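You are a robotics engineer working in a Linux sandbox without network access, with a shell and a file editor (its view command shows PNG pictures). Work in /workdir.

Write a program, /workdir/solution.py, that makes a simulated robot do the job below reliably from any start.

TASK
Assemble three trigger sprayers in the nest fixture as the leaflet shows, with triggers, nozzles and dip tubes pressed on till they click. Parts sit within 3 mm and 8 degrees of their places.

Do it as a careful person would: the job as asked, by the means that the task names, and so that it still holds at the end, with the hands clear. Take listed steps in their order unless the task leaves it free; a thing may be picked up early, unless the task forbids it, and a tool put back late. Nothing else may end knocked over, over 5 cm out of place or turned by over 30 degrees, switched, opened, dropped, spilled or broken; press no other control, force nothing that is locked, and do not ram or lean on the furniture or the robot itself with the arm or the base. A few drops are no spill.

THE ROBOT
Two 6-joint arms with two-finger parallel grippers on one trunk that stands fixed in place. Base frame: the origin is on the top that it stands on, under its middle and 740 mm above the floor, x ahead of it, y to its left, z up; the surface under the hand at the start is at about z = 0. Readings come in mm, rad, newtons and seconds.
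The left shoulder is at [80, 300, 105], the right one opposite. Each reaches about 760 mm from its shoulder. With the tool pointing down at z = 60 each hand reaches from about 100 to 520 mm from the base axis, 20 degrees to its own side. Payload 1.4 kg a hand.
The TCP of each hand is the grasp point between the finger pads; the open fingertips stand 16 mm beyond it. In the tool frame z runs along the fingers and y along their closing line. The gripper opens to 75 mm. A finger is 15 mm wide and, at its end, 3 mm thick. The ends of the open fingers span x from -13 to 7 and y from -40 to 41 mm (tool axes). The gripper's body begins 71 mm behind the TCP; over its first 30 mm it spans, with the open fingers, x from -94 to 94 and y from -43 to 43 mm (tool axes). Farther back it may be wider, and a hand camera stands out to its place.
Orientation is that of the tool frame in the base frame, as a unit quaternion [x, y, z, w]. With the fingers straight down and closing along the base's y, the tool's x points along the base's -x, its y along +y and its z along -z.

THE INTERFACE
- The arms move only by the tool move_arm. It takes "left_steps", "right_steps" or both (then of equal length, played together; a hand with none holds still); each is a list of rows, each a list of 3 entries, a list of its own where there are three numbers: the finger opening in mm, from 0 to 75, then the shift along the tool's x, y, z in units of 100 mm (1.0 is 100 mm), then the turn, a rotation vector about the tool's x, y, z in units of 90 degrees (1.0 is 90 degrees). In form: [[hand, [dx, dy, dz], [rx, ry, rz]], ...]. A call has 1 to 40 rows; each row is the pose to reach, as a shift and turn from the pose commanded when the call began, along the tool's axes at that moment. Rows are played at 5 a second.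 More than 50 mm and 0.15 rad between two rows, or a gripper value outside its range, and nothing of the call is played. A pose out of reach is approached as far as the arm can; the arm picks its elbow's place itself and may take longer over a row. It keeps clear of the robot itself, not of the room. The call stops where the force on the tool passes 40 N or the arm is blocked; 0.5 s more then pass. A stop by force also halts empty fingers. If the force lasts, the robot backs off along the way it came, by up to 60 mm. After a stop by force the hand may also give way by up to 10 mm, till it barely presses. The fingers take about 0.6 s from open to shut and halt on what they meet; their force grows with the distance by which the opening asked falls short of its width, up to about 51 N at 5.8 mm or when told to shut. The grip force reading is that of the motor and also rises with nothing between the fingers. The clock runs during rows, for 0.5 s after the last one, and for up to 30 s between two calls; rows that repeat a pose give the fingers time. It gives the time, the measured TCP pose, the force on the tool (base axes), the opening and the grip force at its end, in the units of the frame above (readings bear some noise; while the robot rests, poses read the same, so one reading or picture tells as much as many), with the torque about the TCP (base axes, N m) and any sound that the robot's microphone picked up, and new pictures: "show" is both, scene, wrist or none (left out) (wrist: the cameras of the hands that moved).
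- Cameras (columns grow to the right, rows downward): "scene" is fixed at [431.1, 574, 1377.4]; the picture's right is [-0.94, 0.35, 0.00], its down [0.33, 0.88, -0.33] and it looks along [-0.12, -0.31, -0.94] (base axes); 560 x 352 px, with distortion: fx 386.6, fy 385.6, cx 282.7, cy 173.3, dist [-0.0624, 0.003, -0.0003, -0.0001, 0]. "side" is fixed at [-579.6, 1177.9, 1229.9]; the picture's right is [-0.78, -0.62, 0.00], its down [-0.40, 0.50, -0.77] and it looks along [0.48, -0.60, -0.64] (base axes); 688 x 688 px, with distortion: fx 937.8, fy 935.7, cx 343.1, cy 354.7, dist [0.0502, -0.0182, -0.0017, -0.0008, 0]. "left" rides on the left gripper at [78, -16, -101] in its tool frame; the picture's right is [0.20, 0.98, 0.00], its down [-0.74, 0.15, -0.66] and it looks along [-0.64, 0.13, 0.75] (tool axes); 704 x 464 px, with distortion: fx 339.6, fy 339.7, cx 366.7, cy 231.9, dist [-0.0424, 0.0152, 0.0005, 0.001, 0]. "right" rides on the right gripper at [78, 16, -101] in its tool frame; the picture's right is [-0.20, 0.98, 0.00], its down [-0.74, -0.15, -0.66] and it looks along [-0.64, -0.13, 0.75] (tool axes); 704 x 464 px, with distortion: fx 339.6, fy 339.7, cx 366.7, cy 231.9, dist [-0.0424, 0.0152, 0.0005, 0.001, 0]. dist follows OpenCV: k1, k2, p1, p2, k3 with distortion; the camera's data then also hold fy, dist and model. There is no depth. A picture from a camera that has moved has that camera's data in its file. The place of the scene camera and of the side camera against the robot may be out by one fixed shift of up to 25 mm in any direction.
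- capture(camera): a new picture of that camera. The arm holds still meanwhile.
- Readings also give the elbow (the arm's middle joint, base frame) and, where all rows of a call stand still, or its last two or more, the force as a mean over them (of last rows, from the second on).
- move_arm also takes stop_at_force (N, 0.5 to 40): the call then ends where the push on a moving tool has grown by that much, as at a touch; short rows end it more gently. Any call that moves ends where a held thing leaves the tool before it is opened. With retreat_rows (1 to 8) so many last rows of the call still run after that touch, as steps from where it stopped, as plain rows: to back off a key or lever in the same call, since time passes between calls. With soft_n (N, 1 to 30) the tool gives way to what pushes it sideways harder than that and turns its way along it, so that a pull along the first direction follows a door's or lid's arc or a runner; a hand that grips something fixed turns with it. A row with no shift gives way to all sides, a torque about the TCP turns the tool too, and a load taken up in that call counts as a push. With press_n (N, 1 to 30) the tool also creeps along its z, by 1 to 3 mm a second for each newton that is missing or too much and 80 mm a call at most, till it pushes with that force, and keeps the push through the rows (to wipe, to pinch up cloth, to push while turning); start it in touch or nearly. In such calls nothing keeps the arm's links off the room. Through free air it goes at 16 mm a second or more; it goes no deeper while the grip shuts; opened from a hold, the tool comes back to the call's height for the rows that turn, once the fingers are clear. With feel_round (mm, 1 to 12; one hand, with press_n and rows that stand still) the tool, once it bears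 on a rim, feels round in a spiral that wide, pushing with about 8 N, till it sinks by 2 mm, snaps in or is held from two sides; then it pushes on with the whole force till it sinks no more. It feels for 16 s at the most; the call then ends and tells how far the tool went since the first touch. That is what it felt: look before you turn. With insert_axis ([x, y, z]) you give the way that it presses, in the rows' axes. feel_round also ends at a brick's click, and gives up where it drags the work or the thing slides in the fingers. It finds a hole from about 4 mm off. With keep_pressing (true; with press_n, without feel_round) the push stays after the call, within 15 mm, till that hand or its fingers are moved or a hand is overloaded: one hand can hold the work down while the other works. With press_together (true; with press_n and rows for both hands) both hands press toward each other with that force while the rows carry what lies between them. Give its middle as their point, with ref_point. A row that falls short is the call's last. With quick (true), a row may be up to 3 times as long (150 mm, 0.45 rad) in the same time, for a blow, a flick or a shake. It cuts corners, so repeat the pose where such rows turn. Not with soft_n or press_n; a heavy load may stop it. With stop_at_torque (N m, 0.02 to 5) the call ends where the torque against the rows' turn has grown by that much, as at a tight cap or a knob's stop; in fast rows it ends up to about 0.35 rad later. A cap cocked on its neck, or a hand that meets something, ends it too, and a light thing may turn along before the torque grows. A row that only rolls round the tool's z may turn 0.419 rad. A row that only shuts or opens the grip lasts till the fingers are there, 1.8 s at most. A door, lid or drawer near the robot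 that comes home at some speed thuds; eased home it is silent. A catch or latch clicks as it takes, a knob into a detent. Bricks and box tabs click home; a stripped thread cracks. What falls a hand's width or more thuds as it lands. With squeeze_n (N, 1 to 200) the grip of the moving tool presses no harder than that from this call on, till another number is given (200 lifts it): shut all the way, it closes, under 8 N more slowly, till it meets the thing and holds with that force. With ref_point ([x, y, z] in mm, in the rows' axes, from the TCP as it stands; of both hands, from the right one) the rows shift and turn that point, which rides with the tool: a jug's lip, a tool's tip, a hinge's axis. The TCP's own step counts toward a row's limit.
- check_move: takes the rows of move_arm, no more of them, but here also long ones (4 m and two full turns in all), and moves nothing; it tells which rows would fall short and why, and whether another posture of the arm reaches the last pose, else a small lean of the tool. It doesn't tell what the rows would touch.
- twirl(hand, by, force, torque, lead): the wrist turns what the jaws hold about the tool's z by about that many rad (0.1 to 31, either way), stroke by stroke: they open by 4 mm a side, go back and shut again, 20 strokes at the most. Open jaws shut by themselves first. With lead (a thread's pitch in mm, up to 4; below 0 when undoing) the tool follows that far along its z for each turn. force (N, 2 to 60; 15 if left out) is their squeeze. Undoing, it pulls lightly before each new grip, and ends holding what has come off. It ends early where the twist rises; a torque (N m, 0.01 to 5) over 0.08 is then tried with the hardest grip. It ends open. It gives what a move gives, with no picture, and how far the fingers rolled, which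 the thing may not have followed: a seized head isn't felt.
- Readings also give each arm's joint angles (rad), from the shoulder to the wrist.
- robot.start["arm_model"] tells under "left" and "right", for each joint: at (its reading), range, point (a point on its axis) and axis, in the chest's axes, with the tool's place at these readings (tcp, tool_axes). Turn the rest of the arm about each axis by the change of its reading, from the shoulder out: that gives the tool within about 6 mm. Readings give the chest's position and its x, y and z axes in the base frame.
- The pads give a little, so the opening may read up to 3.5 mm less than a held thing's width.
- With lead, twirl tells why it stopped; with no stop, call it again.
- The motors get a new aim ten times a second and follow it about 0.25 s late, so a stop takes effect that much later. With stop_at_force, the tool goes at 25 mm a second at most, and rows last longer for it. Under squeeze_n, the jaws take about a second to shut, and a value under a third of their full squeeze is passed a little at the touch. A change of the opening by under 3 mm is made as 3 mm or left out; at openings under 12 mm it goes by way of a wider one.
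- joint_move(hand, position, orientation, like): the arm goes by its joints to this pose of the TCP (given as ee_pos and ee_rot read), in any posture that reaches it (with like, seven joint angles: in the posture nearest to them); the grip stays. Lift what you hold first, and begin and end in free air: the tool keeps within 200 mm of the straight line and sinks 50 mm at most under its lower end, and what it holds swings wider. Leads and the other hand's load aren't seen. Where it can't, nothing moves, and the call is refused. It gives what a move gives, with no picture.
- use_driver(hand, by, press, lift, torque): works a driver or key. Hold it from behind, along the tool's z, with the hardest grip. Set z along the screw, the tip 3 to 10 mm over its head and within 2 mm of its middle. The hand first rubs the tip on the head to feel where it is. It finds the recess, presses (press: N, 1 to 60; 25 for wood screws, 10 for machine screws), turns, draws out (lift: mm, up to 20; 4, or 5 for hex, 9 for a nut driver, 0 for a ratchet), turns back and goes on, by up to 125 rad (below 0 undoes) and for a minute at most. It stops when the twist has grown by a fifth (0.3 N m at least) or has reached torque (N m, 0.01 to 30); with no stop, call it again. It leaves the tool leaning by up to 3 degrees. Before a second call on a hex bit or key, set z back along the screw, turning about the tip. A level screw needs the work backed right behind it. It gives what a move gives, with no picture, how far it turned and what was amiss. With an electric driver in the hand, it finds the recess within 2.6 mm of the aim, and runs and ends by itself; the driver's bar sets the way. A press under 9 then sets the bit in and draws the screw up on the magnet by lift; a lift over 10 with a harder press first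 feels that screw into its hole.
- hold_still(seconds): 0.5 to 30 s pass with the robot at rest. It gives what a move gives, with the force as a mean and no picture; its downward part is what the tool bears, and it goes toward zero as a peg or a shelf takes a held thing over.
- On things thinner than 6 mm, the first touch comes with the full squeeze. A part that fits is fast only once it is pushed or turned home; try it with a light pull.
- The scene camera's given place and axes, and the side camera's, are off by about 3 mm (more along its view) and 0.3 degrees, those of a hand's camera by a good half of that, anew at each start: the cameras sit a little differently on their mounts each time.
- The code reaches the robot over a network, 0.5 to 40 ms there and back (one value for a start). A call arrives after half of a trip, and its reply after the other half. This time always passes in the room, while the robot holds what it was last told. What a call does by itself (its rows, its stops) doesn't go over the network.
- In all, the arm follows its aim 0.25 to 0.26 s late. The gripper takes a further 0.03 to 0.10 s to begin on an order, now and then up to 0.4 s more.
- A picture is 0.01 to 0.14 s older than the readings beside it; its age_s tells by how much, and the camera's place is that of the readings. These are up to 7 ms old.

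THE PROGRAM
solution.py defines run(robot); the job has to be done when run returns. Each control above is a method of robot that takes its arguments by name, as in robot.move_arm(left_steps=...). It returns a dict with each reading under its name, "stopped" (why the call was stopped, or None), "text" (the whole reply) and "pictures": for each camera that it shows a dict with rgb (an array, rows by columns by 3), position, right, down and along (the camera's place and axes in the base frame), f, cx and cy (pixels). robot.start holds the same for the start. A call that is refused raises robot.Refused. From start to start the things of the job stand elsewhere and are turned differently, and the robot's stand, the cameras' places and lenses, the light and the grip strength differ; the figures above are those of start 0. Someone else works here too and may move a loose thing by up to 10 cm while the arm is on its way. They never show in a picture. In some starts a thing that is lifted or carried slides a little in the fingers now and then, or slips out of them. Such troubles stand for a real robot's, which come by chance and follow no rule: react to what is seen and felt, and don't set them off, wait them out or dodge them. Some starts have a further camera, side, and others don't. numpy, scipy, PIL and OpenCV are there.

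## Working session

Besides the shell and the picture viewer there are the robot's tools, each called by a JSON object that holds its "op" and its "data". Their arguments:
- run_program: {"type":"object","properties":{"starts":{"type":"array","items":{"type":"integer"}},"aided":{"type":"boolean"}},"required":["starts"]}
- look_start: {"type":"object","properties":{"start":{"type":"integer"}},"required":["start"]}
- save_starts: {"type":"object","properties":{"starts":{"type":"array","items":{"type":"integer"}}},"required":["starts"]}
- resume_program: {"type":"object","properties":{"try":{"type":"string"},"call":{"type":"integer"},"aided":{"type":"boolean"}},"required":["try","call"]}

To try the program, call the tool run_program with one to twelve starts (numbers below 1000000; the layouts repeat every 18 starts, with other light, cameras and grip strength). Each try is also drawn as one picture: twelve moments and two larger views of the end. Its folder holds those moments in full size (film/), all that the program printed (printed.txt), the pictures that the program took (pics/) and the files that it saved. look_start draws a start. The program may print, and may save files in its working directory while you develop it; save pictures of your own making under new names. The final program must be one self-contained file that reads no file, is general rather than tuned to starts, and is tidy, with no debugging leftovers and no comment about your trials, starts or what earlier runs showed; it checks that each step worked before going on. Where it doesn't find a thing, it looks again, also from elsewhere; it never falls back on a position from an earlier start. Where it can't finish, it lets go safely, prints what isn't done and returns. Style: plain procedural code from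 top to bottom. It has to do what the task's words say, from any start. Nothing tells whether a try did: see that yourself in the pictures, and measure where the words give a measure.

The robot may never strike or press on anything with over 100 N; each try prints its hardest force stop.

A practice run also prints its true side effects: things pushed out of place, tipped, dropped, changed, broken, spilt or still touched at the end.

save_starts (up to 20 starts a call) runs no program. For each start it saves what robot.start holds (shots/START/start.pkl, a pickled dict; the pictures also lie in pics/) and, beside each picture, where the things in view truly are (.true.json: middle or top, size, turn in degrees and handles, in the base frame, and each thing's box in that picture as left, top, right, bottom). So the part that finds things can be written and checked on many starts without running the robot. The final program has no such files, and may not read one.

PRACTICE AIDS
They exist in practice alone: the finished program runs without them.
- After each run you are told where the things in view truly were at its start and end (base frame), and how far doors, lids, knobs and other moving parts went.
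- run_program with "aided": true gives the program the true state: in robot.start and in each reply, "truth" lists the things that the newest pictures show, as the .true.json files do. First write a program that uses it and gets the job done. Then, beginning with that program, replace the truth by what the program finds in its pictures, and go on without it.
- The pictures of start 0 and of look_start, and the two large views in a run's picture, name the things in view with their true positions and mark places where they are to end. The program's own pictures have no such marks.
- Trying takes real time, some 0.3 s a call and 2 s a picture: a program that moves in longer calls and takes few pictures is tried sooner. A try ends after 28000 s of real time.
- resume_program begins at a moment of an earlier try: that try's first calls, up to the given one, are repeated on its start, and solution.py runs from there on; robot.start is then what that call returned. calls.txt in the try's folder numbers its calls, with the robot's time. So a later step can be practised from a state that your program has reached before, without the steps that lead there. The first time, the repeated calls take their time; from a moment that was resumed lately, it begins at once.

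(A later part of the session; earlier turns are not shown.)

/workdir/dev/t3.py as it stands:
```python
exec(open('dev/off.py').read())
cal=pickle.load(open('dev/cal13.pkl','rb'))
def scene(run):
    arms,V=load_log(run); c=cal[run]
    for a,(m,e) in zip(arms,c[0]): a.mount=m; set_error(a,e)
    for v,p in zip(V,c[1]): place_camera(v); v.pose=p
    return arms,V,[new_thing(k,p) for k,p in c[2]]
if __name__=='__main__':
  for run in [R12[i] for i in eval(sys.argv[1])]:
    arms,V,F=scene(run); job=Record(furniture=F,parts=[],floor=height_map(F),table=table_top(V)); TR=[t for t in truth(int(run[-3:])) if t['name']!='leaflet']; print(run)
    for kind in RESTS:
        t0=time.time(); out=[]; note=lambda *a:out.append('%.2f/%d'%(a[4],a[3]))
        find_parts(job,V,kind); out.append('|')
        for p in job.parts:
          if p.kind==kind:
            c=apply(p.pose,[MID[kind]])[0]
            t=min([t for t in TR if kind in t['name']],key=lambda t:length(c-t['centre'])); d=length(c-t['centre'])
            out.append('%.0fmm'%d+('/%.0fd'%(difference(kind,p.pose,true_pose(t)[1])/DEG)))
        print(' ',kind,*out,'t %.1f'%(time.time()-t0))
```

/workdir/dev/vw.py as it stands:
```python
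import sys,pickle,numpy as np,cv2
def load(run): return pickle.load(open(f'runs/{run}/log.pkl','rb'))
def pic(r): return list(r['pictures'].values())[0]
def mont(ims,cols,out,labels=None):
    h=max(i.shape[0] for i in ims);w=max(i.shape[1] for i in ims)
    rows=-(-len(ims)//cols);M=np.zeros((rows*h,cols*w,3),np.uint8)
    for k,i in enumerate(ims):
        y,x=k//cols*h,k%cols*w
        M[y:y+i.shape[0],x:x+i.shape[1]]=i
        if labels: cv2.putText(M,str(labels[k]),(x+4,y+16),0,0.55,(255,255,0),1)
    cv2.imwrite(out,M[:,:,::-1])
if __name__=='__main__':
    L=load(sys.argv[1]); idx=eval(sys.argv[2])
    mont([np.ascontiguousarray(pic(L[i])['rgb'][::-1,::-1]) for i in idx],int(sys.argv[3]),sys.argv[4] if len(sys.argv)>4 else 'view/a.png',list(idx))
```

```bash
cd /workdir && cat src/i_plan.py src/k_run.py dev/wrap.py
```

```text
# ---------------------------------------------------------------- planning

def grip_family(centre, width, angles, depth, toll=0.0, axes=np.eye(4)):
    """Grips that close along the axes' y and lean by the angles about it, either way round.

    The fingertips reach depth beyond the centre.
    """
    poses = shift(*centre) @ axes @ turn(Y, np.pi - np.array(angles) * DEG) @ shift(z=depth - TIP)
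    return [(pose @ turn(Z, flip), width, toll) for pose in poses for flip in (0, np.pi)]


def grip_table(*families):
    poses, widths, tolls = map(np.array, zip(*sum(families, [])))
    return Record(poses=poses, widths=widths, tolls=tolls)


ROUND = np.arange(-175, 180, 10)
ACROSS = ROUND[np.abs(np.sin(ROUND * DEG)) > 0.5]
ACROSS_DEPTH = (3.7 - 6 * np.abs(np.cos(ACROSS * DEG))) / np.abs(np.sin(ACROSS * DEG))
GRIPS = {
    "body": grip_table(
        grip_family((-4, 0, 27), 27, ROUND, 5), grip_family((3, 0, 28), 27, ROUND, 4, 1),
        grip_family((-10.5, 0, 27), 63, ROUND, 4, 3, turn(Z, np.pi / 2))),
    "piston": grip_table(
        grip_family((0, 0, 17.5), 9.6, range(-30, 51, 10), 2.5),
        grip_family((0, 0, 10), 9.6, ACROSS, ACROSS_DEPTH, 3)),
    "trigger": grip_table(
        grip_family((0, 0, 7), 16.7, ROUND - 2, 3),
        grip_family((0, 0, 8), 16.7, ROUND - 2, 2, 2),
        grip_family((0, 0, 6.1), 12.3, ROUND, 3, 3, turn(X, np.pi / 2))),
    "nozzle": grip_table(
        grip_family((0, 0, 8), 17, ROUND, 4.5), grip_family((0, 0, 8), 17, ROUND, 2.3, 1)),
    "tube": grip_table(
        grip_family((-14.1, 0, 0), 11.8, (38, 42, 46), 0.3),
        grip_family((-14.1, 0, 0), 11.8, range(-30, 31, 10), 2, 3))}
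SYMMETRY = {"piston": turn(Z, np.arange(24) * 15 * DEG), "nozzle": turn(Z, np.arange(4) * 90 * DEG)}

# A part's pose on the body and the way in; how far short of that pose it first meets the
# body, is surely guided, and needs to be carried no further; and whether it must click.
SEATS = {kind: Record(pose=shift(*place), way=np.array(way), entry=entry, guided=guided,
                      spare=spare, clicks=clicks)
         for kind, place, way, entry, guided, spare, clicks in (
             ("body", (0, 0, 0), (0, 0, -1), 17, 4, 0.3, False),
             ("piston", (BORE, 0, 35), (0, 0, -1), 14.2, 8, 2.5, False),
             ("trigger", (POST, 0, 47.7), (0, 0, -1), 22.6, 6.5, 0.3, True),
             ("nozzle", (POST, 0, 60.3), (0, 0, -1), 10, 5.5, 0.3, True),
             ("tube", (-34.3, 0, COLLAR), (1, 0, 0), 7.6, 4.5, 0, True))}
PLAY = 10                       # how much wider than a part the fingers open
TRANSFER = 12.0                 # the cost of setting a part down and taking it anew


def seated(job, kind, nest):
    return next((part for part in job.parts if part.kind == kind and part.nest == nest), None)


def seat_pose(job, kind, nest):
    if kind == "body":
        return job.fixture.pose @ shift(4.6, (nest - 1) * NEST_PITCH, PLATE)
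    return seated(job, "body", nest).pose @ SEATS[kind].pose


def way_out(tools):
    """Up, as far as that is along the faces of the fingers."""
    closing = tools[..., :3, Y]
    return unit([0, 0, 1] - closing * closing[..., Z:])


def moved(T, by):
    return shift(*np.moveaxis(by, -1, 0)) @ T


def hand_costs(maps, arm, tools, openings, clearances):
    """How awkward each hand pose is; infinite where it can't be had or be left by a clearance."""
    q = reach(arm, tools)
    slack = np.min([leeway(reach(arm, moved(tools, by)) - arm.error[:6])
                    for by in [np.zeros(3), *clearances]], 0)
    costs = np.full(len(tools), np.inf)
    usable = np.flatnonzero((slack > 0.04) & (np.abs(tools[:, Z, Y]) < 0.7))
    for some in np.array_split(usable, len(usable) // 400 + 1) if len(usable) else ():
        room = np.min([headroom(maps, arm, q[some], np.minimum(opening[some], 75))
                       for opening in openings], 0)
        lean = np.hypot(np.pi - q[some, 1:4].sum(1) - 12 * DEG, q[some, 4] - np.pi / 2)
        costs[some] = (np.where(room[:, 0] < 0.6, np.inf, (room[:, 1:] < 0.6) @ [4, 1.5, 0.5])
                       + 20 * np.maximum(0.2 - slack[some], 0) + (lean / (25 * DEG)) ** 2
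                       + (q[some, 5] / 2) ** 2 + np.maximum(-arm.side * tools[some, Y, 3] - 120, 0) / 30)
    return costs


def pick_costs(maps, arm, kind, poses, exact=False):
    """The cost of each grip on a part at each of the poses."""
    grips = GRIPS[kind]
    tools = poses[:, None] @ grips.poses
    costs = np.full(tools.shape[:2], np.inf)
    down = tools[..., Z, Z] < -0.55
    widths = np.broadcast_to(grips.widths, down.shape)[down]
    costs[down] = hand_costs(maps, arm, tools[down], [widths + PLAY, widths][:1 + exact],
                             [30 * way_out(tools[down])])
    return costs + grips.tolls


def seat_costs(job, maps, arm, kind, nests, grips):
    """The poses in which a part may sit, and the cost of each grip at each of them."""
    poses = np.array([seat_pose(job, kind, nest) @ SYMMETRY.get(kind, [np.eye(4)]) for nest in nests])
    out = -job.fixture.pose[:3, :3] @ SEATS[kind].way
    tools = moved(poses, out * (SEATS[kind].spare or 2.5))[:, :, None] @ grips.poses
    widths = np.broadcast_to(grips.widths, tools.shape[:3]).ravel()
    costs = hand_costs(maps, arm, tools.reshape(-1, 4, 4), [widths + PLAY, widths],
                       [out * (SEATS[kind].entry + 12), np.array([0, 0, 25])])
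    return poses, costs.reshape(tools.shape[:3]) + np.where(grips.tolls < 3, 0, np.inf)


def free_spots(job, maps, kind):
    """Places on the table with room round them for setting a part down."""
    free = (job.table & (maps[0] == 0)).astype(np.uint8)
    points = table_grid(10).reshape(-1, 3)
    room = cv2.distanceTransform(free, cv2.DIST_L2, 5)[cells_of(points)]
    room -= SHAPES[kind].radius
    scores = np.where(room > 15, np.minimum(room, 70) - 0.15 * length(points - [210, 0, 0]), -999)
    spots = []
    while len(spots) < 10 and scores.max() > -999:
        spots.append(points[scores.argmax()])
        scores[length(points - spots[-1]) < 90] = -999
    return np.reshape(spots, (-1, 3))


def tilt_tolls(held, planned):
    """The cost of letting go of a part held by one grip where another was planned."""
    tips = [apply(T, [(0, 0, TIP - 3)])[..., 0, :] for T in (held, planned)]
    return 3 * (angle_between(held, planned) / (10 * DEG)) ** 3 + (length(tips[0] - tips[1]) / 3) ** 2


def plan_moves(job, part, nests):
    """The cheapest way to get a part to a nest, by way of the table if need be.

    It gives the arm and grip to take it with and, unless it then goes straight to its
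    seat, the pose of the hand for setting it down. With no nests, any grip will do.
    """
    kind, grips, maps = part.kind, GRIPS[part.kind], obstacles(job, part)
    alike = SYMMETRY.get(kind, np.eye(4)[None])
    take = np.array([pick_costs(maps, arm, kind, part.pose @ alike, True) for arm in job.arms])
    for failure in job.failures:
        apart = gap(part.pose @ alike[:, None] @ grips.poses, failure.tool) / spread(15, 0.3)
        take[int(failure.side < 0)] += failure.toll * np.exp(-length(apart) ** 2)
    direct = np.array([seat_costs(job, maps, arm, kind, nests, grips)[1].min((0, 1)) if nests
                       else grips.tolls for arm in job.arms])
    onward, places, costs = direct, np.zeros((0, 4, 4)), np.zeros((2, 0, len(grips.poses)))
    for rests in (RESTS[kind][:1], RESTS[kind][1:]):
        if (take + onward[:, None]).min() < 2 * TRANSFER + 4 * TRANSFER * (len(places) > 0):
            break
        yaws = turn(Z, np.arange(0, 360, 22.5) * DEG)
        more = (shift(*free_spots(job, maps, kind).T)[:, None, None] @ (
            rests[:, None] @ yaws if kind == "piston" and not len(places) else yaws @ rests[:, None]))
        more = more.reshape(-1, 4, 4)
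        places = np.vstack([places, more])
        costs = np.hstack([costs, [pick_costs(maps, arm, kind, more) for arm in job.arms]])
        tilts = tilt_tolls(grips.poses[:, None], grips.poses)
        for _ in range(4):
            left = (costs + onward[:, None]).min((0, 2))
            if kind in SYMMETRY:
                same = left.reshape(-1, 16, 1) if kind == "piston" else left.reshape(-1, 4, 4)
                upright = np.abs(places[::16, Z, Z]) > 0.9
                same[upright] = same[upright].min(1, keepdims=True)
            put = costs + left[:, None] + TRANSFER
            onward = np.minimum(direct, (put.min(1)[:, None] + tilts).min(2))
    total = take + onward[:, None]
    side, k, g = np.unravel_index(total.argmin(), total.shape)
    plan = Record(part=part, cost=total.min(), arm=job.arms[side], alike=alike[k],
                  grip=grips.poses[g], width=grips.widths[g], put=None)
    if onward[side, g] < direct[side, g]:
        place, h = np.unravel_index((put[side] + tilts[g]).argmin(), put[side].shape)
        plan.put = Record(part=places[place], tool=places[place] @ grips.poses[h])
    return plan
# ---------------------------------------------------------------- the job

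def open_nests(job, kind):
    """The nests that have all the earlier parts and lack this one."""
    stage = list(SEATS).index(kind)
    return [nest for nest in range(3) if sum(part.nest == nest for part in job.parts) == stage]


def make_room(job, stuck):
    """Move away the loose part that lies nearest to parts that can't be taken, or to the nests."""
    points = np.vstack([apply(thing.pose, thing.shape.corners) for thing in [*stuck, job.fixture]])
    loose = [part for part in job.parts if part.nest is None]
    far = [length(points - apply(part.pose, [part.shape.middle])).min() for part in loose]
    for k in np.argsort(far):
        if far[k] < 70:
            plan = plan_moves(job, loose[k], [])
            if plan.cost < np.inf:
                note("MAKE ROOM", plan.part.kind, plan.part.pose[:3, 3])
                if pick(job, plan):
                    put_aside(job, plan.arm)
                return True
    return False


def assemble(job, kind):
    """Fit a part of this kind in each nest."""
    searches = 0
    for _ in range(30):
        note("checkpoint", job)
        nests = open_nests(job, kind)
        loose = [part for part in job.parts if part.kind == kind and part.nest is None]
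        if not nests:
            return
        if job.clue or not loose:
            searches += not job.clue
            if searches > 1:
                return
            clue, job.clue = job.clue or Record(place=np.array([250, 100, 0]), views=()), None
            search(job, kind, clue.place, clue.views)
            continue
        plan = min((plan_moves(job, part, nests) for part in loose), key=lambda plan: plan.cost)
        note("PLAN", kind, plan.part.pose[:3, 3], plan.arm.name, plan.cost, bool(plan.put))
        if np.isinf(plan.cost):
            if not make_room(job, loose):
                return
        elif pick(job, plan):
            if plan.put:
                set_down(job, plan.arm, plan.put)
            else:
                insert(job, plan.arm, nests)
            if holding(job, plan.arm):
                note("PUT ASIDE")
                put_aside(job, plan.arm)
            elif plan.part.nest is not None:
                check_seated(job, plan.arm, plan.part)


def run(robot):
    job = Record(robot=robot, reply=robot.start, clicks=0, clue=None, failures=[], parts=[], debug=[],
                 furniture=[new_thing("stand", np.eye(4))],
                 arms=[new_arm("left", 1, robot.start), new_arm("right", -1, robot.start)])
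    job.floor = height_map(job.furniture)
    survey(job)
    job.fixture = next((thing for thing in job.furniture if thing.kind == "fixture"), None)
    for kind in SEATS if job.fixture else ():
        assemble(job, kind)
    for arm in job.arms:
        park(job, arm)
    for nest in range(3):
        lacking = [kind for kind in SEATS if not seated(job, kind, nest)]
        if lacking:
            print(f"Not done: the sprayer in nest {nest + 1} lacks its {', '.join(lacking)}.")

# ---- development wrapper
import pickle as _pickle, time as _time, traceback as _tb, zlib as _zlib, base64 as _b64
_LOG=[]; _NOTES=[]; _CK={}; _N0=[0]; _IMS=[]; _RESUME=None
def _plain(r,drop=()): return {k:v for k,v in vars(r).items() if k not in drop}
def note(*a):
    if a[0]=='checkpoint':
        j=a[1]; _CK[len(_LOG)+_N0[0]]=_zlib.compress(_pickle.dumps(dict(arms=[{**_plain(x,('sample',)),'sample':_plain(x.sample,('arm','rgb','gx','gy','colours'))} for x in j.arms],
            furniture=[_plain(t,('shape',)) for t in j.furniture],parts=[_plain(t,('shape',)) for t in j.parts],table=j.table))); a=a[:1]
    _NOTES.append('%d %s'%(len(_LOG)+_N0[0],' '.join(np.array2string(x,precision=1,suppress_small=True,max_line_width=300) if isinstance(x,np.ndarray) else '%.2f'%x if isinstance(x,float) else str(x) for x in a)))
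class _Debug:
    def append(s,a):
        v,t,o=a; u=pixels(v,apply(t.pose,t.shape.points[visible_edges(v,t,o+own_fingers(v))])); _IMS.append((len(_LOG)+_N0[0],t.kind,u.astype(np.float32),v.pose,t.pose))
class _Proxy:
    def __init__(s,r): s._r=r; s.start=r.start; s.Refused=r.Refused
    def __getattr__(s,n):
        def f(**k):
            r=getattr(s._r,n)(**k); _LOG.append((n,k,{**r,'pictures':{c:{x:y for x,y in p.items() if x!='rgb'} for c,p in (r.get('pictures') or {}).items()}}))
            odd=[l for l in r['text'].split('\n') if not l.startswith(('left_','right_','chest','t:','taken','left joints','right joints','stops so far'))]
            if r.get('stopped') or odd: note('STOP' if r.get('stopped') else 'REPLY',r.get('stopped'),odd)
            return r
        return f
_run=run; _survey=survey
def survey(job):
    job.debug=_Debug()
    if not _RESUME: return _survey(job)
    c=_pickle.loads(_zlib.decompress(_b64.b64decode(_RESUME[1]))); _N0[0]=_RESUME[0]
    job.arms=[Record(**{**a,'sample':Record(**a['sample'])}) for a in c['arms']]; job.table=c['table']
    job.furniture,job.parts=([Record(**{**vars(new_thing(t['kind'],t['pose'])),**t}) for t in c[k]] for k in('furniture','parts')); job.floor=height_map(job.furniture)
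def run(robot):
    t=_time.process_time()
    if _RESUME: globals()['new_arm']=lambda *a:None
    try: _run(_Proxy(robot))
    except Exception: _NOTES.append(_tb.format_exc()); print(_tb.format_exc()[-600:])
    _pickle.dump((_N0[0],_LOG,_CK,_IMS),open('log.pkl','wb')); open('notes.txt','w').write('\n'.join(_NOTES)+'\n')
    print('calls',len(_LOG),'pics',sum(bool(r.get('pictures')) for n,k,r in _LOG),'cpu',round(_time.process_time()-t),*['%s:%s'%(k,','.join(n.split()[0] for n in _NOTES if k in n)) for k in ('FORGET','FAILED','RETRY','SLID','PUT ASIDE','MAKE ROOM','BODY OFF','out of reach','STOP') if any(k in n for n in _NOTES)])
```

```bash
cd /workdir && cat src/j_act.py
```

```text
# ---------------------------------------------------------------- close looks

def firmness(frame, sigmas):
    """A firmness from the spreads of a pose along and about the axes of a frame."""
    R = np.kron(np.eye(2), frame[:3, :3])
    return R @ np.diag(np.array(sigmas, float) ** -2) @ R.T


def refine(job, view, thing, firm, trials, enough, by_colour=False):
    """The thing as fitted to one view from each trial pose in turn, till one fits well enough."""
    rigid = Record(**{**vars(view), "firm": view.firm * 1e4})
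    load = view.arm.load
    if load:
        load.pose = view.pose @ inv(view.arm.mount) @ load.held
    others = [t for t in [*job.furniture, *job.parts, load] if t and t is not thing]
    best = None
    for pose in trials:
        trial = new_thing(thing.kind, pose)
        trial.firm, trial.by_colour = firm, by_colour
        adjust([rigid], [trial], (7, 5, 3.5, 2.5, 2), others, steady=True)
        share, count = edge_share([view], trial, others)
        trial.share = share * count / (count + 3)
        best = trial if best is None or trial.share > best.share + 0.03 else best
        if best.share > enough:
            break
    note("refine", thing.kind, best.share, count, gap(best.pose, thing.pose) / spread(1, DEG))
    job.debug.append((view, best, others))
    return best


def around(pose, frame, steps):
    """The pose, and the pose nudged both ways by each step along the frame's axes."""
    steps = np.array([np.zeros(6), *(sign * np.array(step) for step in steps for sign in (1, -1))])
    return nudge(pose, steps @ np.kron(np.eye(2), frame[:3, :3]).T)


def true_up(job, view, place):
    """Correct the view and the arm's model by where the furniture next to a place shows."""
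    arm = view.arm
    marks = [thing for thing in job.furniture if thing.kind in FURNITURE[1:]]
    far = [length(apply(mark.pose, mark.shape.points) - place).min() for mark in marks]
    if min(far) < 70:
        mark = marks[np.argmin(far)]
        fitted = refine(job, view, mark, firmness(np.eye(4), spread(1.2, 0.004)),
                        around(mark.pose, np.eye(4), 2.5 * np.eye(6)[:3]), 0.55)
        if fitted.share > 0.4:
            error = mark.pose @ inv(fitted.pose)
            arm.base, view.pose = error @ arm.base, error @ view.pose


def forget(job, part, views=()):
    """Strike a part off, so that it will be looked for round where it was."""
    job.parts = [other for other in job.parts if other is not part]
    job.clue = Record(place=apply(part.pose, [part.shape.middle])[0] * [1, 1, 0], views=views)
    note("FORGET", part.kind, job.clue.place)


def confirm(job, view, part):
    """Bring a loose part's pose up to date, or forget it if it is no longer there."""
    true_up(job, view, part.pose[:3, 3])
    loose = (1.5, 1.5, 0.1, 0.004, 0.004, 0.1) if part.level else (1.5, 1.5, 0.6, 0.05, 0.05, 0.1)
    fitted = refine(job, view, part, firmness(np.eye(4), loose),
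                    around(part.pose, np.eye(4), 2.5 * np.eye(6)[:2]), 0.6,
                    part.kind in VIOLET or job.floor[cells_of(part.pose[:3, 3])] == 0)
    fitted.belief = belief([view], fitted, job.furniture + [p for p in job.parts if p is not part])
    note("belief", fitted.belief)
    if fitted.belief < 0.33:
        forget(job, part, [view])
        return False
    part.pose = fitted.pose
    return True


def check_load(job, view):
    """See how the part sits in the fingers."""
    load, tool = view.arm.load, view.pose @ inv(view.arm.mount)
    slides = [(3, 0, 0, 0, 0, 0), (0, 0, 3, 0, 0, 0), (0, 0, 0, 0, 0.2, 0), (0, 0, 7, 0, 0, 0)]
    fitted = refine(job, view, load, firmness(tool, (0.5, 0.3, 0.5, 0.02, 0.03, 0.02)),
                    around(tool @ load.taken, tool, slides), 0.55)
    if fitted.share > 0.35:
        load.held = inv(tool) @ fitted.pose
    note("held", load.kind, fitted.share, gap(load.held, load.taken) / spread(1, DEG))


def check_body(job, view, body, slack):
    """Bring the pose of a body up to date, with what sits on it. False unless it is in its nest."""
    fitted = refine(job, view, body, firmness(np.eye(4), slack),
                    around(body.pose, np.eye(4), 2 * np.eye(6)[:2]), 0.55)
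    if fitted.share > 0.3:
        change = fitted.pose @ inv(body.pose)
        for part in job.parts:
            if part.nest == body.nest:
                part.pose = change @ part.pose
    off = gap(body.pose, seat_pose(job, "body", body.nest))
    note("body", off / spread(1, DEG))
    return fitted.share > 0.3 and length(off[:3]) < 3.5 and length(off[3:]) < 6 * DEG


def viewpoint(job, arm, tool, rise):
    """Joint angles near a hand pose but higher up, from which the camera looks down on it."""
    place = apply(tool, [(0, 0, TIP - 3)])[0]
    outward = unit((place - [60, 300 * arm.side, 0]) * [1, 1, 0])
    steps = np.array([(pull, less, lean) for pull in (0, 25, 50, 90)
                      for less in (-25, 0, 15, 30, 50) for lean in (-35, -20, -10, 0, 10, 20, 35)])
    pull, less, lean = steps.T[..., None]
    poses = nudge(tool, np.hstack([(rise - less) * unit([0, 0, 1] - tool[:3, Z]) - pull * outward,
                                   lean * DEG * np.cross(outward, [0, 0, 1])]))
    q, cameras = reach(arm, poses), poses @ arm.mount
    spots = project(arm.sample, apply(inv(cameras), [place])[:, 0]) / arm.sample.size
    slack = leeway(q - arm.error[:6])
    room = headroom(obstacles(job), arm, np.nan_to_num(q), 75)[:, 2]
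    return q[np.argmin(np.abs(steps) @ [0.4, 1, 1] + 30 * np.maximum(8 - room, 0)
                       + 2000 * length(spots - spots.clip(0.13, (0.87, 0.68)))
                       + 300 * np.maximum(0.75 - unit(cameras[:, :3, 3] - place)[:, Z], 0)
                       + 1e5 * np.maximum(0.04 - slack, 0))]


# ---------------------------------------------------------------- handling

FLEX = 0.16                     # mm by which each newton lifts the hand, unseen by the readings
PROBES = [(0, 0), (0, 0), (1.4, 0), (-1.4, 0), (0, 1.3), (0, -1.3), (2.7, 0), (-2.7, 0)]


def holding(job, arm):
    """Whether the load is still between the fingers. If it has gone, it is to be looked for."""
    if arm.load and job.reply["stopped"]:
        set_fingers(job, arm, 0, 4)
    if arm.load and arm.width < arm.load.width - 5.5:
        arm.load.pose = hand_now(arm) @ arm.load.held
        forget(job, arm.load)
        arm.load = None
    return bool(arm.load)


def let_go(job, arm):
    """Open the fingers and leave the load where it is."""
    part, arm.load = arm.load, None
    part.pose = hand_now(arm) @ part.held
    job.parts.append(part)
    set_fingers(job, arm, part.width + PLAY)


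def back_off(job, arm, far, aside=0.0):
    now = hand_now(arm)
    for share in (1, 0.7, 0.4):
        goal = moved(now, share * (far * way_out(now) + aside))
        if leeway(reach(arm, goal) - arm.error[:6]) > -0.05:
            return glide(job, arm, goal, rest=0)
    return False


def grasp(job, arm, part):
    """From just above its grip, close in on the part by sight and shut the fingers on it."""
    tilt = 0.004 if part.level else 0.03
    fitted = refine(job, look(job, arm), part,
                    firmness(np.eye(4), (0.5, 0.5, 0.5, tilt, tilt, 0.04)),
                    around(part.pose, np.eye(4), 2 * np.eye(6)[:2]), 0.45)
    if fitted.share < 0.35:
        return
    tool, meant = fitted.pose @ part.grip, inv(part.grip)
    glide(job, arm, tool, 5)
    before = hand_now(arm)
    for opening, rows in ((part.width + 6.5, 1), (part.width + 3.2, 1), (0, 3)):
        arm.opening = opening
        play(job, arm, [read_joints(arm, reach(arm, tool), arm.way)] * rows)
        note("closing", gap(inv(hand_now(arm)) @ fitted.pose, meant) / spread(1, DEG), arm.width, arm.force)
    off = 0.5 * gap(inv(hand_now(arm)) @ fitted.pose, meant)
    note("grip", part.kind, off / spread(1, DEG), arm.width, part.width, arm.force)
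    if -4.5 < arm.width - part.width < 2.5:
        part.held = part.taken = nudge(meant, off * [1, 0, 1, 0, 1, 0])
        arm.load, job.parts = part, [other for other in job.parts if other is not part]
        check_load(job, look(job, arm))
    else:
        set_fingers(job, arm, part.width + PLAY)


def pick(job, plan):
    """Take the part as planned. False if it has to be planned anew."""
    arm, part = plan.arm, plan.part
    part.pose, part.grip, part.width = part.pose @ plan.alike, plan.grip, plan.width
    planned = part.pose @ part.grip
    set_error(arm, arm.error)
    travel(job, arm, viewpoint(job, arm, planned, 75), 75)
    if not confirm(job, look(job, arm), part):
        return False
    tool = part.pose @ part.grip
    if length(gap(tool, planned) / spread(4, 6 * DEG)) > 1:
        return False
    near = (travel(job, arm, reach(arm, moved(tool, 28 * way_out(tool))), min(part.width + PLAY, 75))
            and glide(job, arm, moved(tool, 6 * way_out(tool))))
    if near:
        grasp(job, arm, part)
    if not arm.load:
        job.failures.append(Record(side=arm.side, tool=tool, toll=5 if near else 25))
        note("FAILED PICK", near)
    back_off(job, arm, 28)
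    return holding(job, arm)


def set_down(job, arm, put):
    """Put the load down on the table. If the hand doesn't get there, it keeps the load."""
    part = arm.load
    if travel(job, arm, reach(arm, shift(z=25) @ put.tool)) and holding(job, arm):
        check_load(job, look(job, arm))
        lowest = apply(put.tool @ part.held, part.shape.corners)[:, Z].min()
        feed(job, arm, shift(z=max(0.5 - lowest, -0.5)) @ put.tool, np.array([0, 0, -1]), 7, 0)
        if holding(job, arm):
            let_go(job, arm)
            middles = apply(np.array([part.pose, put.part]), [part.shape.middle])[:, 0]
            part.pose, part.level = moved(put.part, (middles[0] - middles[1]) * [1, 1, 0]), True
        back_off(job, arm, 28)


def put_aside(job, arm):
    """Set the load down wherever that is easiest, if need be tilted as it is."""
    part, maps = arm.load, obstacles(job)
    as_it_is = hand_now(arm) @ part.held
    corners = apply(as_it_is, part.shape.corners)
    as_it_is = shift(*-corners.mean(0)[:2], -corners[:, Z].min()) @ as_it_is
    places = (shift(*free_spots(job, maps, part.kind).T)[:, None, None]
              @ turn(Z, np.arange(0, 360, 22.5) * DEG)[:, None] @ [RESTS[part.kind][0], as_it_is])
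    places = places.reshape(-1, 4, 4)
    tools = shift(z=1) @ places @ part.grip
    costs = hand_costs(maps, arm, tools, [np.full(len(tools), part.width + PLAY)],
                       [np.array([0, 0, 30])]) + 20 * (np.arange(len(tools)) % 2)
    for k in np.argsort(costs)[:3]:
        if holding(job, arm) and costs[k] < np.inf:
            set_down(job, arm, Record(part=places[k], tool=tools[k]))
    if holding(job, arm):
        now = hand_now(arm)
        feed(job, arm, shift(z=TIP - now[Z, 3]) @ now, np.array([0, 0, -1]), now[Z, 3] - TIP, 0)
        let_go(job, arm)
        back_off(job, arm, 40)
        forget(job, part)


def feed(job, arm, goal, way, start, end):
    """Step toward a hand pose till something resists. It gives how far short the hand is left."""
    for short in np.linspace(start, end, int(abs(start - end) / 3.5) + 2):
        if not glide(job, arm, moved(goal, -short * way), 5) or arm.force @ way < -7:
            break
        note("in", short, gap(hand_now(arm), goal)[:3], arm.force)
    return (gap(goal, hand_now(arm))[:3] - [0, 0, FLEX * max(arm.force[Z], 0)]) @ way


def press(job, arm, way):
    """Push harder and harder till it clicks, bending each soft joint by what the force needs."""
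    start, q = joints_for(arm, arm.aim), true_joints(arm)
    J = jacobian(arm, q, apply(tool_at(arm, q), [(0, 0, TIP - 3)])[0])
    ahead = J[:3].T @ way / STIFFNESS + np.linalg.solve(J, [0, 0, FLEX * way[Z], 0, 0, 0])
    for force in range(5, 46, 5):
        if job.clicks or arm.force @ way < -31:
            return
        before = hand_now(arm)
        ramp = np.linspace(joints_for(arm, arm.aim), start + force * ahead, 4)
        if not play(job, arm, ramp[[1, 2, 3, 3, 3]]):
            return
        note("press", force, arm.force, gap(hand_now(arm), before) / spread(1, DEG), job.clicks)


def choose_seat(job, arm, nests):
    """The nest that suits the load best and the turn to give it there; None if none does."""
    part = arm.load
    costs = seat_costs(job, obstacles(job), arm, part.kind, nests,
                       grip_table([(part.grip, part.width, 0)]))[1]
    i, j, _ = np.unravel_index(costs.argmin(), costs.shape)
    if np.isinf(costs.min()):
        return None
    return Record(nest=nests[i], alike=SYMMETRY.get(part.kind, [np.eye(4)])[j])


def line_up(job, arm, choice, way):
    """Bring the load before its seat by sight. It gives the hand's pose for seating it, or None."""
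    part, entry = arm.load, SEATS[arm.load.kind].entry
    goal = seat_pose(job, part.kind, choice.nest) @ choice.alike @ inv(part.held)
    moving = travel(job, arm, reach(arm, moved(goal, -(entry + 13) * way)))
    for short in (entry + 6, None):
        if not holding(job, arm) or not moving:
            return None
        view = look(job, arm)
        check_load(job, view)
        true_up(job, view, goal[:3, 3] * [1, 1, 0.5])
        if part.kind != "body":
            check_body(job, view, seated(job, "body", choice.nest), (1, 1, 0.2, 0.01, 0.01, 0.02))
        if tilt_tolls(inv(part.held), part.grip) > 1:
            part.grip, part.taken = inv(part.held), part.held
            note("SLID")
            if not choose_seat(job, arm, [choice.nest]):
                return None
        goal = seat_pose(job, part.kind, choice.nest) @ choice.alike @ inv(part.held)
        moving = short and glide(job, arm, moved(goal, -short * way), 6)
    return goal


def insert(job, arm, nests):
    """Seat the load and let go of it. If it won't go in, it stays in the hand."""
    part, seat = arm.load, SEATS[arm.load.kind]
    way, choice = job.fixture.pose[:3, :3] @ seat.way, choose_seat(job, arm, nests)
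    set_error(arm, arm.error)
    job.clicks = presses = 0
    for probe in PROBES if choice else ():
        goal = line_up(job, arm, choice, way)
        if goal is None:
            break
        across = unit(np.cross(way, goal[:3, :3] @ arm.mount[:3, 3]))
        goal = moved(goal, probe @ np.array([np.cross(across, way), across]))
        short = feed(job, arm, goal, way, seat.entry + 2.5, seat.spare)
        note("FED", part.kind, probe, short, arm.force)
        if short < seat.guided and seat.clicks:
            press(job, arm, way)
            presses += 1
            glide(job, arm, moved(goal, -0.5 * way), 10)
        if not holding(job, arm):
            back_off(job, arm, 28, -8 * way)
            break
        if job.clicks if seat.clicks else short < seat.guided:
            let_go(job, arm)
            part.nest, part.level = choice.nest, False
            if part.kind != "body":
                part.pose = seat_pose(job, part.kind, choice.nest) @ choice.alike
            back_off(job, arm, 22, -6 * way)
            return
        note("RETRY")
        glide(job, arm, moved(goal, -(seat.entry + 13) * way), 8)
        if presses > 1:
            break


def check_seated(job, arm, part):
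    """Look at a part that was just let go in its seat, and count it loose again if it isn't."""
    set_fingers(job, arm, 60)
    view, body = look(job, arm), seated(job, "body", part.nest)
    true_up(job, view, body.pose[:3, 3])
    if not check_body(job, view, body, (1.5, 1.5, 0.5, 0.03, 0.03, 0.05)):
        note("BODY OFF")
        if part is body:
            part.nest = None
    if part is not body:
        firm = firmness(np.eye(4), [*(0.3 + 1.5 * np.abs(SEATS[part.kind].way)), 0.02, 0.02, 0.03])
        fitted = refine(job, view, part, firm, [part.pose], 0)
        note("result", part.kind, fitted.share, gap(fitted.pose, part.pose) / spread(1, DEG))
        if part.kind == "piston" and fitted.share < 0.35:
            forget(job, part, [view])
```

```bash
cd /workdir && cat dev/build.sh dev/n.sh dev/t6.py; ls runs | tail -20; ls runs/*018*21* | head
```

```text
#!/bin/sh
cd /workdir; cat src/*.py "$@" dev/wrap.py > solution.py
#!/bin/sh
# n.sh RUNGLOB lo hi [exclude-regex]
awk -v a=$2 -v b=$3 '$1>=a && $1<=b' /workdir/runs/$1/notes.txt | grep -vE "${4:- miss | refine fixture|checkpoint| travel }" | sed 's/  */ /g; s/\[ /[/g; s/ \]/]/g' | cut -c1-170
"""plans on the surveyed scenes"""
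__name__='x'
exec(open('dev/t3.py').read())
def scene_job(run):
    f='/tmp/job%s.pkl'%run[-3:]
    if not os.path.exists(f):
        arms,V,F=scene(run); job=Record(furniture=F,parts=[],floor=height_map(F),table=table_top(V),arms=arms,failures=[])
        for kind in RESTS: find_parts(job,V,kind)
        pickle.dump(job,open(f,'wb'))
    job=pickle.load(open(f,'rb')); job.fixture=[t for t in job.furniture if t.kind=='fixture'][0]; return job
def rehearse(job):
    for kind in SEATS:
        out=[]; t0=time.time()
        for it in range(12):
            nests=[n for n in range(3) if not seated(job,kind,n) and (kind=='body' or seated(job,'body',n))]; loose=[p for p in job.parts if p.kind==kind and p.nest is None]
            if not loose or not nests: break
            plan=min([plan_moves(job,p,nests) for p in loose],key=lambda p:p.cost); p=plan.part
            if plan.cost>1e6: out.append('NOPLAN %s'%[q.pose[:3,3].round() for q in loose]); break
            T=p.pose@plan.alike@plan.grip; lean=lambda T:'%d'%np.degrees(np.arcsin(-T[2,0]))
            if plan.put: p.pose=plan.put.part; out.append('%s%.0f(%s>%s@%d,%d)'%(plan.arm.name[0],plan.cost,lean(T),lean(plan.put.tool),*p.pose[:2,3]))
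            else:
                poses,c=seat_costs(job,obstacles(job,p),plan.arm,kind,nests,grip_table([(plan.grip,plan.width,0)])); i,j,_=np.unravel_index(c.argmin(),c.shape)
                p.nest=nests[i]; p.pose=poses[i,j]; out.append('%s%.0f(%s>%s N%d)'%(plan.arm.name[0].upper(),plan.cost,lean(T),lean(p.pose@plan.grip),p.nest))
        print(' ',kind,*out,'t%.0f'%(time.time()-t0))
for i in eval(sys.argv[1]):
    job=scene_job(R12[i]); print(R12[i][-3:],job.fixture.pose[:2,3]); rehearse(job)
012_start127
012_start129
012_start131
012_start132
012_start137
012_start138
012_start139
012_start140
012_start143
013_start21
015_start21
016_start21
017_start20
017_start21
017_start22
018_start20
018_start21
018_start22
019_start21
019_start22
calls.txt
film
film.png
log.pkl
notes.txt
pics
printed.txt
solution.py
```

```bash
cd /workdir && cat dev/off.py dev/tr.py; cat src/f_find.py | head -40
```

```text
"""offline helpers around src/*"""
import sys,glob,pickle,time,os; sys.path.insert(0,'/workdir/dev')
for f in sorted(glob.glob('/workdir/src/*.py')): exec(compile(open(f).read(),f,'exec'))
from vw import mont
from mock import truth
np.set_printoptions(linewidth=200,suppress=True,precision=2)
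RUNS=sorted(glob.glob('/workdir/runs/011_*'))
def nominal(s):
    T=shift(77.6,-16*s,-101.5); T[:3,:3]=Rotation.from_matrix(np.array([[.2*s,.98,0],[-.74,.15*s,-.66],[-.64,.13*s,.75]]).T).as_matrix(); return nudge(T,[0,0,0,0,0,-.0035*s])
def load_views(run):
    L=pickle.load(open(run+'/log.pkl','rb'))
    arms={n:Record(name=n,side=s,error=ERROR_MEAN.copy(),mount=nominal(s),trim=np.eye(4),table_colour=np.log([88,113,143])) for n,s in(('left',1),('right',-1))}; V=[]
    for a in arms.values(): a.first=np.array([0.003,0.435,1.272,1.429,1.56,0.0]); a.first_terms=error_terms(a,a.first,np.zeros(6)); set_error(a,ERROR_MEAN)
    for r in L:
        a=arms[r['h']]; a.q,a.way,a.width=r['q'],r['way'],r['w']; V.append(new_view(a,r['raw']))
    return list(arms.values()),V
def overlay(v,things,size=500,pad=15,gamma=.7,crop=None,dots=True):
    U=[pixels(v,apply(t.pose,t.shape.points[visible_edges(v,t,list(things)+own_fingers(v))])) for t in things]
    A=np.array([[0,0],v.size]) if crop is None else pixels(v,np.vstack([apply(t.pose,t.shape.corners) for t in crop])).clip(0,v.size)
    if crop is None: pad=0
    lo,hi=A.min(0)-pad,A.max(0)+pad; s=size/(hi-lo).max()
    im=cv2.warpAffine(v.rgb,np.array([[-s,0,s*hi[0]],[0,-s,s*hi[1]]]),tuple(((hi-lo)*s).astype(int).tolist()),flags=cv2.INTER_CUBIC)
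    im=((im/255.)**gamma*255).astype(np.uint8)
    if dots:
      for k,u in enumerate(U):
        for x,y in (hi-u)*s: cv2.circle(im,(int(x*16),int(y*16)),8,[(255,0,0),(0,255,0),(255,255,0),(255,0,255)][k%4],-1,cv2.LINE_AA,4)
    return im
def mosaic(V,x0=-80,x1=720,y0=-450,y1=780,s=1.,z=0,T=np.eye(4)):
    Yg,Xg=np.meshgrid(np.arange(y1,y0,-1/s),np.arange(x1,x0,-1/s)); P=apply(T,np.stack([Xg,Yg,Xg*0+z],-1))
    acc=0;W=1e-12
    for v in V:
        uv=pixels(v,P); m=~silhouette(v,own_fingers(v),5); m[360:]=0; d=v.pose[:3,3]-P
        w=value_at(m,uv)*(d[...,2]/length(d)*200/length(d))**6
        acc=acc+cv2.remap(v.rgb,uv.astype(np.float32),None,cv2.INTER_LINEAR)*w[...,None]; W=W+w
    return ((acc/W[...,None]/255)**.7*255).astype(np.uint8)
def calibrated(run,f='dev/cal1.pkl'):
    arms,V=load_views(run); c=pickle.load(open('/workdir/'+f,'rb'))[run]
    for a,(m,e) in zip(arms,c[0]): a.mount=m; set_error(a,e)
    for v,p in zip(V,c[1]): place_camera(v); v.pose=p
    return arms,V,c[2]
def ticks(im,x0,x1,y0,y1,s):
    im=im.copy()
    for x in range(int(x0)//20*20+20,int(x1),20): cv2.putText(im,'-%d'%x,(0,int((x1-x)*s)+4),0,0.35,(255,255,0),1)
    for y in range(int(y0)//20*20+20,int(y1),20): cv2.putText(im,'|%d'%y,(int((y1-y)*s)-1,10),0,0.35,(255,255,0),1)
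    return im
note=lambda *a:None
from scipy.spatial import cKDTree
def param_step(kind,build,th,scenes,reach,fixed=(),prior=.3):
    """scenes: list of (views, things of this kind, others)"""
    keys=[k for k in th if k not in fixed]; S=SHAPES[kind]
    def d(k):
        P=build(**{**th,k:th[k]+1e-4}).points; D=(P[cKDTree(P).query(S.points)[1]]-S.points)/1e-4; D[length(D)>300]=0; return D
    dP=np.stack([d(k) for k in keys],2); n=len(keys); HH=np.eye(n)*prior; bb=np.zeros(n)
    for V,T,O in scenes:
        nodes=V+T; sl={id(x):n+6*i+np.arange(6) for i,x in enumerate(nodes)}; H=np.zeros((n+6*len(nodes),)*2); b=np.zeros(len(H))
        for x in nodes: c=sl[id(x)]; H[np.ix_(c,c)]+=x.firm; b[c]+=x.firm@gap(x.pose,x.home)
        for f in all_edges(V,T,O,reach):
            m,w,g,P=edge_misses(f); w=w/(1+(m/(reach/2.5))**2)**2
            J=np.hstack([np.einsum('ni,nik->nk',g@f.thing.pose[:3,:3],dP[f.index]),g,np.cross(P-f.thing.pose[:3,3],g),-g,-np.cross(P-f.view.pose[:3,3],g)]); c=np.r_[np.arange(n),sl[id(f.thing)],sl[id(f.view)]]
            H[np.ix_(c,c)]+=J.T@(J*w[:,None]); b[c]+=J.T@(m*w)
        K=np.linalg.solve(H[n:,n:],H[n:,:n]); HH+=H[:n,:n]-H[:n,n:]@K; bb+=b[:n]-K.T@b[n:]
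    for k,v in zip(keys,-np.linalg.solve(HH,bb)): th[k]=round(float(th[k]+v),3)
    SHAPES[kind]=build(**th)
    for V,T,O in scenes:
        for t in T: t.shape=SHAPES[kind]
MID=dict(body=[-10.5,0,35.1],trigger=[-14.7,0,13],nozzle=[0,0,8],piston=[0,0,10],tube=[-54.3,0,0])
def true_pose(t):
    k=t['name'].split()[-1]; R=turn(Z,(t['yaw']+90)*DEG)@turn(Y,0 if k=='tube' else -t['tilt']*DEG)
    return k,shift(*t['centre'])@R@shift(*-np.array(MID[k]))
def true_things(run):
    T={}
    for t in truth(int(run.split('start')[-1]))+sum([r['truth'] or [] for r in pickle.load(open(run+'/log.pkl','rb'))],[]): T[t['name'],tuple(t['centre'])]=t
    return [t for t in T.values() if t['name']!='leaflet']
def plain_things(run):
    out=[]
    for t in true_things(run):
        k,T=true_pose(t)
        if k=='tube' or t['tilt'] in(0,27,33):
            if k!='tube': low=apply(T,SHAPES[k].corners)[:,2].min(); T=shift(z=(8 if low>5 else 0)-low)@T
            out.append(new_thing(k,T,.3,.01)); out[-1].firm[2,2]=100
    return out
def load_log(run):
    start,L=pickle.load(open(run+'/log.pkl','rb')); arms={n:new_arm(n,s,start) for n,s in(('left',1),('right',-1))}; V=[]
    for n,k,r in L:
        if n=='move_arm':
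            a=arms['left' if 'left_steps' in k else 'right']; b=a.q; take_readings(a,r); a.way=np.clip(a.way+(a.q-b)/.002,-1,1)
        if n=='capture': V.append(new_view(arms[k['camera']],r['pictures'][k['camera']]))
    return list(arms.values()),V
R12=sorted(glob.glob('/workdir/runs/012_*'))
def run_views(run,wanted=None):
    """{call:(view,[(kind,pose)...])} from a development log"""
    run=glob.glob('/workdir/runs/'+run)[0]; n0,L,CK,IMS=pickle.load(open(run+'/log.pkl','rb')); import zlib
    c=pickle.loads(zlib.decompress(CK[min(CK)])); arms={a['name']:Record(**a) for a in c['arms']}
    caps=[i+1+n0 for i,(n,k,r) in enumerate(L) if r.get('pictures')]
    files=sorted((f for f in glob.glob(run+'/pics/*.png') if not os.path.basename(f).startswith('000')),key=lambda f:int(os.path.basename(f).split('_')[0]))[-len(caps):]
    out={}
    for i,(n,k,r) in enumerate(L):
        if n=='move_arm': take_readings(arms['left' if 'left_steps' in k else 'right'],r)
        U=[m for m in IMS if m[0]==i+1+n0]
        if r.get('pictures') and U and (wanted is None or i+1+n0 in wanted):
            cam=list(r['pictures'])[0]; v=new_view(arms[cam],{**r['pictures'][cam],'rgb':cv2.imread(files[caps.index(i+1+n0)])[:,:,::-1].copy()}); v.pose=v.home=U[0][3]; out[i+1+n0]=v,[(m[1],m[4]) for m in U]
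    return out,[new_thing(t['kind'],t['pose']) for t in c['furniture']]
"""dev/tr.py RUN lo hi [kind]: truth vs fitted at each picture; also true middle in tool frame"""
import sys; sys.path.insert(0,'/workdir/dev')
from off import *
import zlib
run=glob.glob('/workdir/runs/'+sys.argv[1])[0]; lo,hi=int(sys.argv[2]),int(sys.argv[3]); kinds=sys.argv[4] if len(sys.argv)>4 else 'body piston trigger nozzle tube'
n0,L,CK,IMS=pickle.load(open(run+'/log.pkl','rb'))
c=pickle.loads(zlib.decompress(CK[min(CK)])); arms={a['name']:Record(**a) for a in c['arms']}
for call,kind,u,vp,tp in IMS:
    if lo<=call<=hi and kind in kinds.split():
        r=L[call-1-n0][2]; arm=arms[list(r['pictures'])[0]]; tool=vp@inv(arm.mount)
        T=[t for t in r.get('truth') or [] if t['name'].split()[-1]==kind]
        if not T: print(call,kind,'no truth'); continue
        m=apply(tp,[MID[kind]])[0]; t=min(T,key=lambda t:length(np.array(t['centre'])-m))
        print(call,kind,'true',t['centre'],'tilt',t.get('tilt'),'yaw',t.get('yaw'),'| fit-true',(m-t['centre']).round(1),'tilt %.1f yaw %.1f'%(np.degrees(np.arccos(tp[2,2])),np.degrees(np.arctan2(tp[1,0],tp[0,0]))-90),'| in tool',apply(inv(tool),[t['centre']])[0].round(1),'lean %.0f'%np.degrees(np.arccos(-tool[2,2])))

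# ---------------------------------------------------------------- finding the furniture

def table_grid(step, z=0.0):
    x, y = np.mgrid[-90:700:step, -520:820:step]
    return np.stack([x, y, np.full(x.shape, z)], -1).astype(float)


def view_weight(view, points):
    """How well a view shows points: 1 from near and above, 0 out of sight."""
    toward = view.pose[:3, 3] - points
    far = length(toward)
    return (value_at(view.clear, pixels(view, points)) * toward[..., Z] / far
            * 200 / np.maximum(far, 130))


def best_views(views, points, count):
    weights = np.array([view_weight(view, points).mean() for view in views])
    return [views[k] for k in np.argsort(-weights)[:count] if weights[k] > 0.05]


def table_top(views):
    """A map of the table's extent: the hull of the places where its blue shows."""
    grid = table_grid(5)
    bare = np.any([value_at(view.clear & (view.colours["solid"] < 40), pixels(view, grid))
                   & (view_weight(view, grid) > 0.1) for view in views], 0).astype(np.uint8)
    bare = cv2.morphologyEx(bare, cv2.MORPH_OPEN, np.ones((5, 5), np.uint8))
    rows, columns = cells_of(grid[bare > 0])
    outline = cv2.convexHull(np.column_stack([columns, rows]).astype(np.int32))
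    return cv2.erode(cv2.fillConvexPoly(np.zeros(MAP_SIZE, np.uint8), outline, 1), None,
                     iterations=8) > 0


def footprint_scores(ground, kind, yaw, step):
    """How well the thing's footprint, with bare table round it, matches the map at each place."""
    low, high = SHAPES[kind].corners.min(0), SHAPES[kind].corners.max(0)
    grid = np.mgrid[-240:241:step, -240:241:step, 0:1].T[0].swapaxes(0, 1)
    x, y, _ = np.moveaxis(apply(turn(Z, -yaw), grid), 2, 0)
    back = 30 if kind == "leaflet" else high[X]
    along, across = (x > low[X]) & (x < back), np.abs(y) < high[Y]
```

```bash
cd /workdir && cat runs/01[5678]*/notes.txt | grep -E "REPLY|STOP" | sed 's/^[0-9]* //; s/[0-9]\+\(\.[0-9]\+\)\?/N/g' | cut -c1-260 | sort | uniq -c | sort -rn | head -30; grep -h " press " runs/018_start21/notes.txt | tail -16 | sed 's/  */ /g'
```

```text
    807 REPLY None ['stops so far: N']
    157 REPLY None ['stops so far: N, the hardest at N N']
     26 REPLY None ['heard: snap']
     12 REPLY None ["left hand out of reach, approached as far as the arm can: row N (row N: the arm would meet the robot's body; short by N mm and N rad)"]
      7 STOP stopped in row N (left hand): the arm was blocked (hand on something outside); the commanded pose is now the measured one ['stops so far: N', 'stopped in row N (left hand): the arm was blocked (hand on something outside); the commanded pose is now the mea
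      7 REPLY None ['right hand out of reach, approached as far as the arm can: row N (row N: the arm would meet the other arm; short by N mm and N rad)']
      4 REPLY None ['heard: snap', 'stops so far: N']
      3 STOP stopped in row N (left hand): the held thing left the tool; the commanded pose is now the measured one ['stopped in row N (left hand): the held thing left the tool; the commanded pose is now the measured one']
      3 REPLY None ["right hand out of reach, approached as far as the arm can: row N (row N: the arm would meet the robot's body; short by N mm and N rad)"]
      3 REPLY None ["left hand out of reach, approached as far as the arm can: row N (row N: the arm would meet the robot's body; short by N mm and N rad)", 'stops so far: N, the hardest at N N']
      2 REPLY None ['left hand out of reach, approached as far as the arm can: row N (row N: the arm would meet the other arm; short by N mm and N rad)']
      2 REPLY None ['heard: pop']
      2 REPLY None ["left hand out of reach, approached as far as the arm can: row N (row N: the arm would meet the robot's body; short by N mm and N rad)", 'stops so far: N']
      1 STOP stopped in row N (right hand): the force on the tool passed its limit at N N (the readings are from after the stop); the commanded pose is now the measured one ['stops so far: N, the hardest at N N', 'stopped in row N (right hand): the force on the tool p
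      1 STOP stopped in row N (left hand): the force on the tool passed its limit at N N (the readings are from after the stop) (hand on the robot's body); the commanded pose is now the measured one ['stops so far: N, the hardest at N N', "stopped in row N (left hand)
      1 REPLY None ["left hand out of reach, approached as far as the arm can: row N (row N: the arm can't take that pose from this posture; short by N mm and N rad)", 'stops so far: N, the hardest at N N']
481 press 5 [-6.8 1.1 -1.2] [ 1. 0.3 0.7 0.1 -0.1 -0. ] 0
482 press 10 [-8.7 -0.8 -0.8] [ 0.9 0.8 0.4 0.1 -0.1 -0. ] 0
483 press 15 [-11.8 -2.2 0.2] [ 0.5 0.1 0.4 0. -0.1 0. ] 0
484 press 20 [-15.7 -2.3 0.1] [ 0.9 0.7 0.7 0. -0.2 0.1] 0
485 press 25 [-21.6 0.1 -1.1] [ 1. 0.2 0.6 -0. -0.2 0.1] 0
486 press 30 [-25.3 -0.2 -0.5] [ 0.9 0.2 0.4 0. -0.2 0. ] 0
518 press 5 [-5.3 0.9 0.5] [ 5.1 -0.8 2.3 -0.6 -0.8 0.4] 0
519 press 10 [-7.6 0.7 0.3] [ 0.7 0.2 0.2 -0. -0.2 0.1] 0
520 press 15 [-11.3 -0.2 0.2] [ 1.1 0.3 0.6 0.1 -0.3 0.1] 0
521 press 20 [-15. 1.1 -1.1] [ 0.8 0.2 0.9 0.1 -0.1 0.1] 0
522 press 25 [-17.4 0.1 -1.8] [ 1.6 0.7 0.6 0.1 -0.4 0.3] 1
575 press 5 [-5.5 2.1 -1.1] [ 2. -0.1 0.3 -0.1 -0.1 0.2] 0
576 press 10 [-6.8 0.1 -0.1] [ 0.8 0. 0.7 -0. -0.2 0.1] 0
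577 press 15 [-12. 2.7 -1.7] [ 0.9 0.3 0.8 0. -0.2 0.2] 0
578 press 20 [-16.1 1.8 -1.5] [ 1.6 0.8 0.1 0.1 -0.1 0.3] 0
579 press 25 [-18. 0.8 -1.9] [ 1.3 0.4 0.9 -0.1 -0.3 0.2] 1
```

```bash
cd /workdir && grep -E "other arm|passed its limit|can't take" runs/01[5678]*/notes.txt | sed "s/REPLY None//; s/hand out of reach, approached as far as the arm can//" | cut -c1-200
```

```text
runs/017_start20/notes.txt:367 STOP stopped in row 8 (right hand): the force on the tool passed its limit at 51 N (the readings are from after the stop); the commanded pose is now the measured one ['s
runs/017_start20/notes.txt:409  ["left : row 1 (row 1: the arm can't take that pose from this posture; short by 0.0 mm and 0.105 rad)", 'stops so far: 1, the hardest at 51 N']
runs/017_start20/notes.txt:519 STOP stopped in row 19 (left hand): the force on the tool passed its limit at 44 N (the readings are from after the stop) (hand on the robot's body); the commanded pose 
runs/017_start22/notes.txt:491  ['right : row 18 (row 18: the arm would meet the other arm; short by 15.0 mm and 0.0 rad)']
runs/017_start22/notes.txt:541  ['right : row 26 (row 26: the arm would meet the other arm; short by 26.0 mm and 0.052 rad)']
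runs/017_start22/notes.txt:543  ['right : row 1 (row 1: the arm would meet the other arm; short by 2.0 mm and 0.052 rad)']
runs/017_start22/notes.txt:553  ['right : row 9 (row 9: the arm would meet the other arm; short by 3.0 mm and 0.0 rad)']
runs/017_start22/notes.txt:556  ['left : row 30 (row 30: the arm would meet the other arm; short by 37.0 mm and 0.105 rad)']
runs/017_start22/notes.txt:807  ['right : row 26 (row 26: the arm would meet the other arm; short by 25.0 mm and 0.052 rad)']
runs/017_start22/notes.txt:815  ['right : row 9 (row 9: the arm would meet the other arm; short by 14.0 mm and 0.017 rad)']
runs/017_start22/notes.txt:823  ['left : row 3 (row 3: the arm would meet the other arm; short by 5.0 mm and 0.017 rad)']
runs/017_start22/notes.txt:851  ['right : row 14 (row 14: the arm would meet the other arm; short by 7.0 mm and 0.105 rad)']
```

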